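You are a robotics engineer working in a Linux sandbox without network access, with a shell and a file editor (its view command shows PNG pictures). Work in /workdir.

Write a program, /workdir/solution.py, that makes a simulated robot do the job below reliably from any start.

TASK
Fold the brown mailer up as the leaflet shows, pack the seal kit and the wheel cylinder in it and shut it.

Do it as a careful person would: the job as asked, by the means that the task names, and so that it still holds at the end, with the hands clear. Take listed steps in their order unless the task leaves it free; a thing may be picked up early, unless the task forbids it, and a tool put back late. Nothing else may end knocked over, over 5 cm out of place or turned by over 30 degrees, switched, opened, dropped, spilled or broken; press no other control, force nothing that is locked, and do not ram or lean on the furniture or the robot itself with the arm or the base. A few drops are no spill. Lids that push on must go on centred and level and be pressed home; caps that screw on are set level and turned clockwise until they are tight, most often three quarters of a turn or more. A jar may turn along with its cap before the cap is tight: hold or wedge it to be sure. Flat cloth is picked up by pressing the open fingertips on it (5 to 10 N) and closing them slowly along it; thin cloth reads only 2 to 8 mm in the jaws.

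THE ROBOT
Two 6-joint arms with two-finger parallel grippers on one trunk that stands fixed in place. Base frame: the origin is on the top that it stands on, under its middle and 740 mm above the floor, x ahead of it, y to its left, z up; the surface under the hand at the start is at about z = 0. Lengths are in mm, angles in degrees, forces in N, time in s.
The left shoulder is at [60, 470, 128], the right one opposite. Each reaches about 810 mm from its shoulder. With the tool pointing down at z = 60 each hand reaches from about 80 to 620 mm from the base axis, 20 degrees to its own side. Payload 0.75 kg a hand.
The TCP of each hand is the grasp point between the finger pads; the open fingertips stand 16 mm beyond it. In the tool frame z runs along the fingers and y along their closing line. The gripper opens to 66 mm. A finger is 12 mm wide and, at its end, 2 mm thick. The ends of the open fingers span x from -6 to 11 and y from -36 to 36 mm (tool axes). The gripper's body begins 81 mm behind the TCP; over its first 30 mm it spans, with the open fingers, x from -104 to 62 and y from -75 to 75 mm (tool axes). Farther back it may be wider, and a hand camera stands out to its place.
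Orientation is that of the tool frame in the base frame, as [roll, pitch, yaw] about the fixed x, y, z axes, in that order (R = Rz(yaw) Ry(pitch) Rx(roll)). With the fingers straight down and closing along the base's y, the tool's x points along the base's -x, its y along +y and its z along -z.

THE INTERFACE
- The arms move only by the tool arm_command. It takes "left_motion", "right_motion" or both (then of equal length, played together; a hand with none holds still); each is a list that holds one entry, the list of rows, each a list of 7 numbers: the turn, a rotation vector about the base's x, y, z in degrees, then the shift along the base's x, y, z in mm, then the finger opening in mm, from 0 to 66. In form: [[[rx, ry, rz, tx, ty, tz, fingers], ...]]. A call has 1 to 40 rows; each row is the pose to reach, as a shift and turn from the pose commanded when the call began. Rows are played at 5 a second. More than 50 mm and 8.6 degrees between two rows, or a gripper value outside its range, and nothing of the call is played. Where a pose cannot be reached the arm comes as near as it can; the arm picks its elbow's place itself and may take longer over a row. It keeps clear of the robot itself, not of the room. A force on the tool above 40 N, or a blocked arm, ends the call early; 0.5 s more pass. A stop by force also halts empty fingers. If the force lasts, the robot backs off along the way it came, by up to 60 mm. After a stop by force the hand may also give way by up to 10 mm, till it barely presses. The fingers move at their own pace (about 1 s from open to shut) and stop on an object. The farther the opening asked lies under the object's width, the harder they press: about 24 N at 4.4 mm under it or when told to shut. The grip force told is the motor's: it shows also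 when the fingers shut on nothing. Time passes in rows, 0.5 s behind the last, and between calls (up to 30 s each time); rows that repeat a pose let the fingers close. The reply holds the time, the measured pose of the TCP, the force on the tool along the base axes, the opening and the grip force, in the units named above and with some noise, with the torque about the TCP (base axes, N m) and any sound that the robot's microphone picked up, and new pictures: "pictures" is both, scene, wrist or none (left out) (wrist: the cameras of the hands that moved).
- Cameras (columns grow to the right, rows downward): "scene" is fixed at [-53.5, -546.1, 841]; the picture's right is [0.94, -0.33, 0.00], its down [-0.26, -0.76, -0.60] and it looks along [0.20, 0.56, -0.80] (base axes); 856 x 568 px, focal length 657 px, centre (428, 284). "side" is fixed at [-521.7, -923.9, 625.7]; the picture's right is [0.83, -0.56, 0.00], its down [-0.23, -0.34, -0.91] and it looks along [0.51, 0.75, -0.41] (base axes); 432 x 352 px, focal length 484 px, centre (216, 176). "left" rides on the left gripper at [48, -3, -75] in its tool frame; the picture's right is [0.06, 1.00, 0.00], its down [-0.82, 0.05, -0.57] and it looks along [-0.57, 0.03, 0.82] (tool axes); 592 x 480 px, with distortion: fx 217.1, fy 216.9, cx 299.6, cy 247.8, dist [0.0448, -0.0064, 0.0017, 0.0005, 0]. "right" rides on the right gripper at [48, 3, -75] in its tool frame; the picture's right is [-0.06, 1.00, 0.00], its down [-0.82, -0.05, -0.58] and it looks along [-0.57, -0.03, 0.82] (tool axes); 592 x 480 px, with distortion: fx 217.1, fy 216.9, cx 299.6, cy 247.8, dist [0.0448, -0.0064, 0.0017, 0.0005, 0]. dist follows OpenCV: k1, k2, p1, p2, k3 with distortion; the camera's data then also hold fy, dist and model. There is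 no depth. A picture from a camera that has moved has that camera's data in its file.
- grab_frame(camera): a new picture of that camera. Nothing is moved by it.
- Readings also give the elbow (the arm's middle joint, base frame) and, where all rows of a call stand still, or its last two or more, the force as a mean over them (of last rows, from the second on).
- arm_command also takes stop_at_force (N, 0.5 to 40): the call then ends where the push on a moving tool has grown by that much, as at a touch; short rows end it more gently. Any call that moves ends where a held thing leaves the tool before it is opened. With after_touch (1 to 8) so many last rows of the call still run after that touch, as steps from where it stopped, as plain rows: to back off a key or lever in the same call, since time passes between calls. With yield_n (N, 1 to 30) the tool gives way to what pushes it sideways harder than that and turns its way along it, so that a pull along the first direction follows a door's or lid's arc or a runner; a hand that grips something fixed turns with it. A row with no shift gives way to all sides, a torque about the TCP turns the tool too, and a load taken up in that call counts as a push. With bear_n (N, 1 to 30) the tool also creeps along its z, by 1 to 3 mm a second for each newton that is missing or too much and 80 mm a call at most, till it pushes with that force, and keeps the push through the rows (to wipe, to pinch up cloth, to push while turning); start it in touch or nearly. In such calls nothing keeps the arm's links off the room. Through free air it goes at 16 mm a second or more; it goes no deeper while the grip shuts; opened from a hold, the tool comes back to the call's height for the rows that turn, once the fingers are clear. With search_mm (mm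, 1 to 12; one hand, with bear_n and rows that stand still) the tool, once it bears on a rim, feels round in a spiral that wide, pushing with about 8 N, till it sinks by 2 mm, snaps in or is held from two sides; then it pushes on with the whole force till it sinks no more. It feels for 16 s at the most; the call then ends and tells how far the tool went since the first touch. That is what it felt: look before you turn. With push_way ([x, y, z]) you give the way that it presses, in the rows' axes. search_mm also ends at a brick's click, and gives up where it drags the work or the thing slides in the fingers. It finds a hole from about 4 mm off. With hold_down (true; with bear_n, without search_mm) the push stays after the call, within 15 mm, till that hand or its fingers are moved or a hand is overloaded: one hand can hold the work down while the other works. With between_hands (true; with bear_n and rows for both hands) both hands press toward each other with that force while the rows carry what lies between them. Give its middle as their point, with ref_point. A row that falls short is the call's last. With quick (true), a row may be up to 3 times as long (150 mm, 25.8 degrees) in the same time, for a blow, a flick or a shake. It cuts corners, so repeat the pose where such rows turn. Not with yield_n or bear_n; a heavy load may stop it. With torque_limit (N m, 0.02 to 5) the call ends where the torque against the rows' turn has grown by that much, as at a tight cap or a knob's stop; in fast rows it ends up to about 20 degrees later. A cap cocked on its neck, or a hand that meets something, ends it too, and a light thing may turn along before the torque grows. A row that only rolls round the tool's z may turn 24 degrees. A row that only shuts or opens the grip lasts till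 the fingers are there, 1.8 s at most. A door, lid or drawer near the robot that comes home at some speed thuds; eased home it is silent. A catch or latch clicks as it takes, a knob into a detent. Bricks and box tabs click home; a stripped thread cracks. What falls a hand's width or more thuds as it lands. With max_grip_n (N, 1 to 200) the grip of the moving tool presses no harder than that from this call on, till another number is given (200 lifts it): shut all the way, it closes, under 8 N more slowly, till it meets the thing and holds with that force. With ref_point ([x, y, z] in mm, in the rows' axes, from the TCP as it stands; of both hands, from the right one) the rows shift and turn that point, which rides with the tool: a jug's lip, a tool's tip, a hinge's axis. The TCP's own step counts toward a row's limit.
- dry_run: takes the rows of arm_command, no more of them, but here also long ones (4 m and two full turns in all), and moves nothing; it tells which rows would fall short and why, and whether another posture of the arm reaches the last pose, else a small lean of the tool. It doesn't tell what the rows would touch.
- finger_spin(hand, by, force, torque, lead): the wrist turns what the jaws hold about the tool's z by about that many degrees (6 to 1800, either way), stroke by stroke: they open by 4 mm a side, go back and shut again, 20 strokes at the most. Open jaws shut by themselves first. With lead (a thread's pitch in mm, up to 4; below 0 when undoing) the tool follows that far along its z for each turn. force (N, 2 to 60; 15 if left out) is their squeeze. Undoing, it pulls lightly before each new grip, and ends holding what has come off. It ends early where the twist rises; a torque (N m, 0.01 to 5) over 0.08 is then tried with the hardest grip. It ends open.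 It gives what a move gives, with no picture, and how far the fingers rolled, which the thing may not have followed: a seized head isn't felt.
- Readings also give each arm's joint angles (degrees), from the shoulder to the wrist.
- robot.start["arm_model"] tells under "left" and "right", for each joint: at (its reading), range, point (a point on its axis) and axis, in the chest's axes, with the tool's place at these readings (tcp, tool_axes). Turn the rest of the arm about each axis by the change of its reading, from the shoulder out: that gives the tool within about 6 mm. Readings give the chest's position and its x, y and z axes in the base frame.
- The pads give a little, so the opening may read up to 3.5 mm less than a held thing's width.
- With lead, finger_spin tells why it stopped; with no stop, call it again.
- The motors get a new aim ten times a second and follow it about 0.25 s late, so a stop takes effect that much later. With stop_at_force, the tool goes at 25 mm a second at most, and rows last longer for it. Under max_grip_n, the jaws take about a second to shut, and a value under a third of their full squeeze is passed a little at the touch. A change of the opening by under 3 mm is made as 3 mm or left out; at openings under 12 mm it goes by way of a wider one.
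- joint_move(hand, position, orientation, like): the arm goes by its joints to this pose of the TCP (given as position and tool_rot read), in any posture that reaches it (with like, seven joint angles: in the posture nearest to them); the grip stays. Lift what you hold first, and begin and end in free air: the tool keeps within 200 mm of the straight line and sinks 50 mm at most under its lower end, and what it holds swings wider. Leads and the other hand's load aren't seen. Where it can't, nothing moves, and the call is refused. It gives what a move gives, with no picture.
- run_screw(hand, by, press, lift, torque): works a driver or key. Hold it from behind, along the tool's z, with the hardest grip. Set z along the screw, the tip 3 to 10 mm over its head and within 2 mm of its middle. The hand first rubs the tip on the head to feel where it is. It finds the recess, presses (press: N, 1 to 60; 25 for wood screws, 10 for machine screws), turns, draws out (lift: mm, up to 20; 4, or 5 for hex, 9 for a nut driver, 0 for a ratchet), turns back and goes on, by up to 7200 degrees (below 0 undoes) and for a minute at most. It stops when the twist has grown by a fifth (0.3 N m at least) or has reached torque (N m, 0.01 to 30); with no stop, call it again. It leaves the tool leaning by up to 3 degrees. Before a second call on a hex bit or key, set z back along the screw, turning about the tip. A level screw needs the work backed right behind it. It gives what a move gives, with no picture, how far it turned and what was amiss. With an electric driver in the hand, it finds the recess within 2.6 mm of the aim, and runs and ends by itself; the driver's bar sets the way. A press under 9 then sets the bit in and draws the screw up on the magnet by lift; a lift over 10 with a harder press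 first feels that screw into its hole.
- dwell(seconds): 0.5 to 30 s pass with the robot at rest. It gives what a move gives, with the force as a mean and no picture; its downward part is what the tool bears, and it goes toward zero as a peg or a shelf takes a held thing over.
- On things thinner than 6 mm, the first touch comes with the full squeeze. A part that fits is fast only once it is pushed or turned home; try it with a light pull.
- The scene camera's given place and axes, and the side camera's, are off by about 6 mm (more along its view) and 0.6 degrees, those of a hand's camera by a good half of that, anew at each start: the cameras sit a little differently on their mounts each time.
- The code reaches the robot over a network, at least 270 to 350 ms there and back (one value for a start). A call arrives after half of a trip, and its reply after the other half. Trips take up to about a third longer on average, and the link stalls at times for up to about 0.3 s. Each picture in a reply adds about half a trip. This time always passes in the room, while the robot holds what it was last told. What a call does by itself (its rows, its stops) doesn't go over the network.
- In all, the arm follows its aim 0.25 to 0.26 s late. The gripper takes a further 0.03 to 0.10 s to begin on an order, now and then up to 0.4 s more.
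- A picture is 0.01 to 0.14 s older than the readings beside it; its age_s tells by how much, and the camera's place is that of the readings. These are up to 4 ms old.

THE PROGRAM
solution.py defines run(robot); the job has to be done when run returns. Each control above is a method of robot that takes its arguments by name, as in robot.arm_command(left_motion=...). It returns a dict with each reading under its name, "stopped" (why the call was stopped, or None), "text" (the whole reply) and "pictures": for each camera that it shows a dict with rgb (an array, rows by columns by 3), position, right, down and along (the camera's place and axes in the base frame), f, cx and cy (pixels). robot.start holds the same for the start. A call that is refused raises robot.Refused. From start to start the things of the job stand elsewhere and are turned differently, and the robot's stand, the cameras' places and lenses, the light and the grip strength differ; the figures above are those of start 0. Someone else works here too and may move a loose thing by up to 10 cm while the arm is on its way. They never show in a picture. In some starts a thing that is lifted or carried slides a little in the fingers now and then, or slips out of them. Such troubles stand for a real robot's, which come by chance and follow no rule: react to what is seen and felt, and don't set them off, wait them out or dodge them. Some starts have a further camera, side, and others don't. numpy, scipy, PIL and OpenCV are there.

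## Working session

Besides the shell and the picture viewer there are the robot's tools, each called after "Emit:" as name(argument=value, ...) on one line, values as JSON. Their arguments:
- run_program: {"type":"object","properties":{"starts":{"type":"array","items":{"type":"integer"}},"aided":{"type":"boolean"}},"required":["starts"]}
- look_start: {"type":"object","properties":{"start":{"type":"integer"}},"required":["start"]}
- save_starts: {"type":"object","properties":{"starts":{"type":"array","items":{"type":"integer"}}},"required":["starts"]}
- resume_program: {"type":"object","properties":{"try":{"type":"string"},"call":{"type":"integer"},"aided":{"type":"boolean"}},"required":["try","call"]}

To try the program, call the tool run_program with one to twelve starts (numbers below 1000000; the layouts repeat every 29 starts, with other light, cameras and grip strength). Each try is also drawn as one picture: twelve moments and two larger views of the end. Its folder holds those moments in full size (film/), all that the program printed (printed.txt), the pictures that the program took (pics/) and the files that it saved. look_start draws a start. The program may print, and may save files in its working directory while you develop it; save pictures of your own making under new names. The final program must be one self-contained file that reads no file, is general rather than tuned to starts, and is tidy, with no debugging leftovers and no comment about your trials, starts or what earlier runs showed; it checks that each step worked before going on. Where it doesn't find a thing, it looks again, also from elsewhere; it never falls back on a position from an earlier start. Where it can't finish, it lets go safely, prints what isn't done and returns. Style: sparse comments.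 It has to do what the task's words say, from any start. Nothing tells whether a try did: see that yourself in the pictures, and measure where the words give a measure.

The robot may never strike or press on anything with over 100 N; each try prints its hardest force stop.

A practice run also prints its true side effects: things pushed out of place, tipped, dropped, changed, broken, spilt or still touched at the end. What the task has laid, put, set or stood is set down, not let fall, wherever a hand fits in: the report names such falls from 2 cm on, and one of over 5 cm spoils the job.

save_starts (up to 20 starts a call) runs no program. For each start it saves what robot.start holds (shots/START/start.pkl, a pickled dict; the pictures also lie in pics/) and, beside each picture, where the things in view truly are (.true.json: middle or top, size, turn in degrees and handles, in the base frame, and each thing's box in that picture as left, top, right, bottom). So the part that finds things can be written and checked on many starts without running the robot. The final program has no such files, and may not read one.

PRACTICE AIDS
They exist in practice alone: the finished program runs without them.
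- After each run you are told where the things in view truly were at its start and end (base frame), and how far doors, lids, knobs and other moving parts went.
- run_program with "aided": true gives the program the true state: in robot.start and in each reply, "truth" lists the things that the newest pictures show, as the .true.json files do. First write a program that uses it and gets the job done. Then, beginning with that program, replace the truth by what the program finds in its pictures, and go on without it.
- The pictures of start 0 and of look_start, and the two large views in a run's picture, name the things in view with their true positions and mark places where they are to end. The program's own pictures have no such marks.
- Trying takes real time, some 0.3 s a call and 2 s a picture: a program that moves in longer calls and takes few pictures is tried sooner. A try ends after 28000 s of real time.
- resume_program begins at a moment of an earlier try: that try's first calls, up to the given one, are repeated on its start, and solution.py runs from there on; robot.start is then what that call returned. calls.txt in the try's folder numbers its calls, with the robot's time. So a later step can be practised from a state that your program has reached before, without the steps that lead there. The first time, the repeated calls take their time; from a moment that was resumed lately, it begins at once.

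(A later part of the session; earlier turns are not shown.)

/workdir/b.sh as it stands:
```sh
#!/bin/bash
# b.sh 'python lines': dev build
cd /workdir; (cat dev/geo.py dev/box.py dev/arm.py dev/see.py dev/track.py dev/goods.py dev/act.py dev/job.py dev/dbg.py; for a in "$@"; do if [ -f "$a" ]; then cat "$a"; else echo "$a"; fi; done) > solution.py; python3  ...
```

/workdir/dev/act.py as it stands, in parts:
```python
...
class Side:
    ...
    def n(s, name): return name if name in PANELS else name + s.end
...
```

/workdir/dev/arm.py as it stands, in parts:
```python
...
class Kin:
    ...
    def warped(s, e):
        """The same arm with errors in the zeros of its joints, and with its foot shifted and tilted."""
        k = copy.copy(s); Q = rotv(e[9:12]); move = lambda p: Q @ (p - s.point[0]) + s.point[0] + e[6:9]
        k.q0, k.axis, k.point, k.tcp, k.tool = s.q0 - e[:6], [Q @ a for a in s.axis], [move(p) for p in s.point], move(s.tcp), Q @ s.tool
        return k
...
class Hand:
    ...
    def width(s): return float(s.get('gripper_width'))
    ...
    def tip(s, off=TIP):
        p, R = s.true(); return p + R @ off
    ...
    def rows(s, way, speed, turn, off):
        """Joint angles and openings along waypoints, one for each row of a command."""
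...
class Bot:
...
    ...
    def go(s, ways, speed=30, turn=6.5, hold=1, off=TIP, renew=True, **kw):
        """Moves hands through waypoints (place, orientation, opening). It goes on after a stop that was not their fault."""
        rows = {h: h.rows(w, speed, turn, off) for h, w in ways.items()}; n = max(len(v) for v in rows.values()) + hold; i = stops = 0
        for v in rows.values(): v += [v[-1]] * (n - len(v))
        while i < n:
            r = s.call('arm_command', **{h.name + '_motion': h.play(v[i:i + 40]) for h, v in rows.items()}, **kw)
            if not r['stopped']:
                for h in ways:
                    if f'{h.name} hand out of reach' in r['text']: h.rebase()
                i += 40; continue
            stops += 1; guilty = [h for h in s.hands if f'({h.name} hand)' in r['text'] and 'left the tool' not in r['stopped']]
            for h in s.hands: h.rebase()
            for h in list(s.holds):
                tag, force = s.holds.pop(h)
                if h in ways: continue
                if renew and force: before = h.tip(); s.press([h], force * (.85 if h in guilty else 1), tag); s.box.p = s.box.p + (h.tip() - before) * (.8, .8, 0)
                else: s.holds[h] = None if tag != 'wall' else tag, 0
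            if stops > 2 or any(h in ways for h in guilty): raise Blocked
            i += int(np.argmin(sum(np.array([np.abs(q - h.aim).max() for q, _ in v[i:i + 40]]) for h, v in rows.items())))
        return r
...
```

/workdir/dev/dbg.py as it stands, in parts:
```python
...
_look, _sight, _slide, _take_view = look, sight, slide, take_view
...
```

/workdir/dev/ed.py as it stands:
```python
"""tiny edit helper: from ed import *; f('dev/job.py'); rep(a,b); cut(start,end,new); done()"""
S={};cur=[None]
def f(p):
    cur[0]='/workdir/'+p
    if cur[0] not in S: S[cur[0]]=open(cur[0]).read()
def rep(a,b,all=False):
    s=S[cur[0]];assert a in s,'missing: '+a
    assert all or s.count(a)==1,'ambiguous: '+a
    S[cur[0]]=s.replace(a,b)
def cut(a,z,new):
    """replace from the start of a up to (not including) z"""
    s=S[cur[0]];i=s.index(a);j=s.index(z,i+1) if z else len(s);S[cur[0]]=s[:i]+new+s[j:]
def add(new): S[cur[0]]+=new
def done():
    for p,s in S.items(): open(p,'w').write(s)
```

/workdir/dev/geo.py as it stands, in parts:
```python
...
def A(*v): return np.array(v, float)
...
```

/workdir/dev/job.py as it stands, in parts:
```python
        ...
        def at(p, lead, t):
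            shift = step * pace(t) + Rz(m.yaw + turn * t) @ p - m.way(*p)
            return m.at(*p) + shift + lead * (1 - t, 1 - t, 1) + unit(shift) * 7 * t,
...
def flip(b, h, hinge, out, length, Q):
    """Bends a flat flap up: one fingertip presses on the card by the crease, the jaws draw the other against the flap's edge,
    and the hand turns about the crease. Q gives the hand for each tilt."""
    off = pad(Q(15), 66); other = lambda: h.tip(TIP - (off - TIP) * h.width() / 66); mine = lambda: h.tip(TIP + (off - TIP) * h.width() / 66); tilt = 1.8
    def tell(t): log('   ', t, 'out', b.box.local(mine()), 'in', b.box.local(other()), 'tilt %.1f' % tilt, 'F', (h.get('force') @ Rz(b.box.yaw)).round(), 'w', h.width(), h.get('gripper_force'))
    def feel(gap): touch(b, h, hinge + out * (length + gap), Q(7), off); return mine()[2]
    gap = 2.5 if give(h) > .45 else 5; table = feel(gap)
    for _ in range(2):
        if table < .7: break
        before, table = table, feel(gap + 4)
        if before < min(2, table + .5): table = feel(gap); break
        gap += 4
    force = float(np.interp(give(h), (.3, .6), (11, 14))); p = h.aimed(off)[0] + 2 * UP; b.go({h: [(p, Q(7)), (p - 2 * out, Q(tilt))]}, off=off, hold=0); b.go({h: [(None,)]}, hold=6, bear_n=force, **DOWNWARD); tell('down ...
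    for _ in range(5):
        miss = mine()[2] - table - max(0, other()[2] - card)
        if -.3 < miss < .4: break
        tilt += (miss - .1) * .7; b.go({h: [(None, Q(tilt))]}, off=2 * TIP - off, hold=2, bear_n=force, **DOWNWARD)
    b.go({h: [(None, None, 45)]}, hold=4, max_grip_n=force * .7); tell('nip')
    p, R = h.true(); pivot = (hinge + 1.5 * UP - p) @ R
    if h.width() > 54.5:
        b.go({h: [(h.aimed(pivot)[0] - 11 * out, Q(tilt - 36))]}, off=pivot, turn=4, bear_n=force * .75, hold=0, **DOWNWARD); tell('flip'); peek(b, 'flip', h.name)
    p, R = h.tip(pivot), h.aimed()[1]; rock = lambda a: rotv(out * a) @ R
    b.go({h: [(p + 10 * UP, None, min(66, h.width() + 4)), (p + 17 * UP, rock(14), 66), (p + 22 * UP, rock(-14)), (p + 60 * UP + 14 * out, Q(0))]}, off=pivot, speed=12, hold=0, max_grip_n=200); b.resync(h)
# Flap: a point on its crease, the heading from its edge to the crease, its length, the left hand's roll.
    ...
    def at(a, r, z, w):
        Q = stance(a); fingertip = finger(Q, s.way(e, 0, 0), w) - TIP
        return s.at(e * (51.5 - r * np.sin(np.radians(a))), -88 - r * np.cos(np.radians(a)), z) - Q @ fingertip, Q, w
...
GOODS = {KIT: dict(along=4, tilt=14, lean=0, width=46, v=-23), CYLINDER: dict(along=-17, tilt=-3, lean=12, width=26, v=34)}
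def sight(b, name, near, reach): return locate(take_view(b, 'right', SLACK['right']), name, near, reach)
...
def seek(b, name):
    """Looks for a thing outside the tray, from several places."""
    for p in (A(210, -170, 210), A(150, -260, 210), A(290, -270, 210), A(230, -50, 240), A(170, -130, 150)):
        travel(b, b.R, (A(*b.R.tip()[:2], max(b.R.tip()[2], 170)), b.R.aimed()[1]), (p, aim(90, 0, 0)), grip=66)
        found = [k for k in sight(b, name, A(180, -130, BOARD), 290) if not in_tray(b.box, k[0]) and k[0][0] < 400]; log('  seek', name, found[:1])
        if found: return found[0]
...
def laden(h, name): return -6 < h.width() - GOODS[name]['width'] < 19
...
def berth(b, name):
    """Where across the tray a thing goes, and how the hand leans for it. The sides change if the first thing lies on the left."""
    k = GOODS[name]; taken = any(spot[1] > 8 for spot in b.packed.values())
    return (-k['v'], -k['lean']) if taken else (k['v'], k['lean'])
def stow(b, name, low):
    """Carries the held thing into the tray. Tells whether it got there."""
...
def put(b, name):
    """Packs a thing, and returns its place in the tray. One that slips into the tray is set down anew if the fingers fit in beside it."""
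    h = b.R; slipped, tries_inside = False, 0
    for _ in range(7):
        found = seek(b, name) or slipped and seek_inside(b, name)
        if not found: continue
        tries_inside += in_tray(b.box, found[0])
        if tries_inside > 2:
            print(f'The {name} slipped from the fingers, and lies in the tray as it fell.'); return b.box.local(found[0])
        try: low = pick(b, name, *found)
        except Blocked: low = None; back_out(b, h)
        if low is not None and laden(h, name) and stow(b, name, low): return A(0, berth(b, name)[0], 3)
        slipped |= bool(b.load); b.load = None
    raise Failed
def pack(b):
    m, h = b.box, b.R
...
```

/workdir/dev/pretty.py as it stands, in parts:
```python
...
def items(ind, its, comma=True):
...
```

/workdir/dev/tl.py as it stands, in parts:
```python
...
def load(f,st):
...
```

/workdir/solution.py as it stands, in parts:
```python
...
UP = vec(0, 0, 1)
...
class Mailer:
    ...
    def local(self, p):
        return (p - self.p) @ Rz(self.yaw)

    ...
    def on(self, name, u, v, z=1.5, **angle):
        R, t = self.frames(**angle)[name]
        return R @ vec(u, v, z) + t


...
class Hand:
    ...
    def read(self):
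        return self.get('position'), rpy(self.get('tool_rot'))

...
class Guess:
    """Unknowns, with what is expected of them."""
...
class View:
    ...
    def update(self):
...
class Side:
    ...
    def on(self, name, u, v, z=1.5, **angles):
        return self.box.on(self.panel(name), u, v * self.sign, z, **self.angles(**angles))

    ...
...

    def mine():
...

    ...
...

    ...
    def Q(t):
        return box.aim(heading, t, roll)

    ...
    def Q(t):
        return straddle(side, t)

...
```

```bash
cd /workdir; python3 - <<'EOF'
import ast
T=ast.parse(open('solution.py').read())
for f in ast.walk(T):
    if isinstance(f,ast.FunctionDef) and f.col_offset<=4:
        N={n.id for n in ast.walk(f) if isinstance(n,ast.Name) and isinstance(n.ctx,ast.Store)}|{n.arg for n in ast.walk(f) if isinstance(n,ast.arg)}
        if 'width' in N: print(f.name,end=' ')
EOF
echo; sed -n '/^class Bot/,/^# ---- Fitting/p' solution.py | head -110; sed -n '/^def flip/,/^# Flap/p' solution.py
```

```text
locate lower_finger finger corners sole sweep roll_side_flap pose_cost fold_wing corner lead_in shut_lid at lead at at at at 
class Bot:
    """The robot, and what is known of the work so far."""

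    def __init__(self, robot):
        self.robot = robot
        self.last = robot.start
        self.box = Mailer()
        self.holds = {}
        self.seated, self.packed = set(), {}
        self.clicks = 0
        self.station = self.load = None
        self.rigs = {}
        self.left, self.right = self.hands = Hand(self, 'left'), Hand(self, 'right')

    def call(self, name, **arguments):
        reply = getattr(self.robot, name)(**arguments)
        if 'left_position' in reply:
            self.last = reply
        self.clicks += 'click' in reply.get('text', '')
        return reply

    def go(self, ways, speed=30, turn=6.5, hold=1, off=TIP, renew=True, **options):
        """Moves hands through waypoints (place, orientation, opening). It goes on after a stop that was not their
        fault.
        """
        rows = {hand: hand.rows(way, speed, turn, off) for hand, way in ways.items()}
        n = max(len(path) for path in rows.values()) + hold
        i = stops = 0
        for path in rows.values():
            path += [path[-1]] * (n - len(path))
        while i < n:
            reply = self.call(
                'arm_command',
                **{hand.name + '_motion': hand.play(path[i:i + 40]) for hand, path in rows.items()},
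                **options,
            )
            if not reply['stopped']:
                for hand in ways:
                    if f'{hand.name} hand out of reach' in reply['text']:
                        hand.rebase()
                i += 40
                continue
            stops += 1
            guilty = [
                hand
                for hand in self.hands
                if f'({hand.name} hand)' in reply['text'] and 'left the tool' not in reply['stopped']
            ]
            for hand in self.hands:
                hand.rebase()
            for hand in list(self.holds):
                tag, force = self.holds.pop(hand)
                if hand in ways:
                    continue
                if renew and force:
                    before = hand.tip()
                    self.press([hand], force * (0.85 if hand in guilty else 1), tag)
                    self.box.p = self.box.p + (hand.tip() - before) * (0.8, 0.8, 0)
                else:
                    self.holds[hand] = None if tag != 'wall' else tag, 0
            if stops > 2 or any(hand in ways for hand in guilty):
                raise Blocked
            i += int(
                np.argmin(
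                    sum(
                        np.array([np.abs(q - hand.aim).max() for q, _ in path[i:i + 40]]) for hand, path in rows.items()
                    ),
                ),
            )
        return reply

    def press(self, hands, force, tag):
        """Bears down on the work, and keeps doing so."""
        for push in force * vec(1, 0.8, 0.6):
            try:
                self.go({hand: [(None,)] for hand in hands}, hold=7, bear_n=float(push), **DOWNWARD)
                break
            except Blocked:
                continue
        self.holds.update(dict.fromkeys(hands, (tag, push)))

    def holding(self, hand, tag):
        return self.holds.get(hand, (None,))[0] == tag

    def settle(self, goals, off=TIP, tol=1.0, n=3):
        """Brings hands closely to poses in free air."""
        for _ in range(n):
            bad = {hand: [goal] for hand, goal in goals.items() if np.linalg.norm(hand.tip(off) - goal[0]) > tol}
            for hand in goals:
                hand.learn()
            if not bad:
                break
            self.go(bad, off=off)

    def resync(self, hand):
        """Sets the commanded pose anew, in free air, after pressing has shifted it."""
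        self.holds.pop(hand, None)
        hand.cmd = p, R = hand.kin.fk(hand.aim + hand.lead(hand.aim))
        try:
            self.call(
                'joint_move',
                hand=hand.name,
                position=[*map(float, p)],
                orientation=[*map(float, Rotation.from_matrix(R).as_euler('xyz', degrees=True))],
            )
        except self.robot.Refused:
            hand.cmd = hand.kin.fk(hand.q() + hand.lead(hand.aim))
            hand.aim = hand.q()


def flip(bot, hand, hinge, out, length, Q):
    """Bends a flat flap up: one fingertip presses on the card by the crease, the jaws draw the other against the flap's
    edge, and the hand turns about the crease. Q gives the hand for each tilt.
    """
    off = lower_finger(Q(15), 66)

    def other():
        return hand.tip(TIP - (off - TIP) * hand.width() / 66)

    def mine():
        return hand.tip(TIP + (off - TIP) * hand.width() / 66)

    tilt = 1.8

    def feel(gap):
        touch(bot, hand, hinge + out * (length + gap), Q(7), off)
        return mine()[2]

    gap = 2.5 if compliance(hand) > 0.45 else 5
    table = feel(gap)
    for _ in range(2):
        if table < 0.7:
            break
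        before, table = table, feel(gap + 4)
        if before < min(2, table + 0.5):
            table = feel(gap)
            break
        gap += 4
    force = float(np.interp(compliance(hand), (0.3, 0.6), (11, 14)))
    p = hand.aimed(off)[0] + 2 * UP
    bot.go({hand: [(p, Q(7)), (p - 2 * out, Q(tilt))]}, off=off, hold=0)
    bot.go({hand: [(None,)]}, hold=6, bear_n=force, **DOWNWARD)
    card = other()[2]
    for _ in range(5):
        miss = mine()[2] - table - max(0, other()[2] - card)
        if -0.3 < miss < 0.4:
            break
        tilt += (miss - 0.1) * 0.7
        bot.go({hand: [(None, Q(tilt))]}, off=2 * TIP - off, hold=2, bear_n=force, **DOWNWARD)
    bot.go({hand: [(None, None, 45)]}, hold=4, max_grip_n=force * 0.7)
    p, R = hand.true()
    pivot = (hinge + 1.5 * UP - p) @ R
    if hand.width() > 54.5:
        bot.go(
            {hand: [(hand.aimed(pivot)[0] - 11 * out, Q(tilt - 36))]},
            off=pivot,
            turn=4,
            bear_n=force * 0.75,
            hold=0,
            **DOWNWARD,
        )
    p, R = hand.tip(pivot), hand.aimed()[1]

    def rock(a):
        return rotation(out * a) @ R

    bot.go(
        {
            hand: [
                (p + 10 * UP, None, min(66, hand.width() + 4)),
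                (p + 17 * UP, rock(14), 66),
                (p + 22 * UP, rock(-14)),
                (p + 60 * UP + 14 * out, Q(0)),
            ],
        },
        off=pivot,
        speed=12,
        hold=0,
        max_grip_n=200,
    )
    bot.resync(hand)


# Flap: a point on its crease, the heading from its edge to the crease, its length, the left hand's roll.
```

```bash
cd /workdir/dev; python3 - <<'EOF'
from ed import *
f('dev/job.py')
rep("        if low is not None and laden(h, name) and stow(b, name, low): return A(0, berth(b, name)[0], 3)\n","""        if low is not None and laden(h, name) and stow(b, name, low):
            spot = A(0, berth(b, name)[0], 3)
            if sight(b, name, b.box.at(*spot), 45) or not seek(b, name): return spot
""")
rep('''"""Packs a thing, and returns its place in the tray. One that slips into the tray is set down anew if the fingers fit in beside it."""''','''"""Packs a thing, makes sure that it has stayed in the tray, and returns its place there. One that slips into the tray is set down anew if the fingers fit in beside it."""''')
rep("other = lambda: h.tip(","inner_tip = lambda: h.tip(");rep("mine = lambda: h.tip(","outer_tip = lambda: h.tip(")
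rep("b.box.local(mine()), 'in', b.box.local(other())","b.box.local(outer_tip()), 'in', b.box.local(inner_tip())");rep("return mine()[2]","return outer_tip()[2]");rep("card = other()[2]","card = inner_tip()[2]");rep("miss = mine()[2] - table - max(0, other()[2] - card)","miss = outer_tip()[2] - table - max(0, inner_tip()[2] - card)")
rep("    b.go({h: [(p + 10 * UP, None, min(66, h.width() + 4)), (p + 17 * UP, rock(14), 66), (p + 22 * UP, rock(-14)), (p + 60 * UP + 14 * out, Q(0))]}, off=pivot","    way = [(p + 10 * UP, None, min(66, h.width() + 4)), (p + 17 * UP, rock(14), 66), (p + 22 * UP, rock(-14)), (p + 60 * UP + 14 * out, Q(0))]; b.go({h: way}, off=pivot")
done()
f('dev/arm.py')
rep("It goes on after a stop that was not their fault.","After a stop by force on the other hand, it renews that hand's hold and goes on.")
rep("guilty = [h for","overloaded = [h for");rep("if h in guilty else 1","if h in overloaded else 1");rep("for h in guilty): raise","for h in overloaded): raise")
rep("s.holds[h] = None if tag != 'wall' else tag, 0","s.holds[h] = ('wall', 0) if tag == 'wall' else (None, 0)")
rep("i += int(np.argmin(sum(np.array([np.abs(q - h.aim).max() for q, _ in v[i:i + 40]]) for h, v in rows.items())))","gaps = [[np.abs(q - h.aim).max() for q, _ in v[i:i + 40]] for h, v in rows.items()]; i += int(np.sum(gaps, 0).argmin())")
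done()
EOF
cd ..; ./b.sh; cat > /tmp/sg.py <<'EOF'
import os,sys,pickle,glob
os.makedirs('/tmp/x',exist_ok=True);os.chdir('/tmp/x')
exec(open('/workdir/solution.py').read())
for d in sorted(glob.glob('/workdir/runs/09[16]_*')):
    st=pickle.load(open(d+'/state_pack.pkl','rb'))
    class Rb:
        def __init__(s,r,last): s.r=r;s.start=dict(last,arm_model=st['arm_model'])
        def grab_frame(s,camera): return s.r
    out=[]
    for f,name in zip(sorted(glob.glob(d+'/*goods_right.pkl')),GOODS):
        r,last=pickle.load(open(f,'rb'));b=Bot(Rb(r,last));b.rigs={k:Guess(x,1e-3) for k,x in st['rigs'].items()}
        for h in b.hands: h.real=h.kin.warped(b.rigs[h.name].x)
        vars(b.box).update(last['box']);k=_sight(b,name,b.box.at(0,GOODS[name]['v'],3),45);out.append(k and b.box.local(k[0][0])[:2])
    print(d[-11:],*out)
EOF
python3 /tmp/sg.py
```

```text
91_start109 [  2.5 -22.5] [ 2.8 31. ]
091_start33 [  1.5 -22.1] [ 1.6 32.1]
091_start34 [  1.6 -24.7] [ 4.4 29.1]
091_start36 [  1.8 -22.2] [ 6.7 33.6]
091_start37 [  1.1 -23. ] [-0.3 29.9]
091_start38 [ -1.8 -20.6] [-2.1 33.8]
091_start46 [  0.4 -25.5] [ 3.4 33.4]
091_start53 [  2.1 -21.6] [-0.2 31.1]
091_start54 [  4.2 -22.1] [ 5.1 32.8]
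091_start60 [ -0.4 -23.7] [ 3.5 31.7]
091_start69 [  1.8 -22.9] [ 6.1 33.6]
091_start72 [  0.1 -21.9] [ 3.3 30.7]
096_start72 [  1.9 -21.9] [ 0.  33.4]
```

```bash
cd /workdir && ls && ./fmt.py && wc -l solution.py && python3 dev/eq.py solution.py 0 2 5 7 2>&1 | tail -20
```

```text
__pycache__
a.sh
b.sh
dev
fmt.py
g.sh
l.sh
mock.py
pics
rs.py
runs
shots
solution.py
start0
v.py
2637 lines, longest 120
2637 solution.py
0 522 73761a09 
2 650 602c5da9 Stopped at pack. Not done: packing the wheel cylinder, shutting the lid
5 754 719da164 Stopped at pack. Not done: packing the wheel cylinder, shutting the lid
7 552 3b21b887 
```

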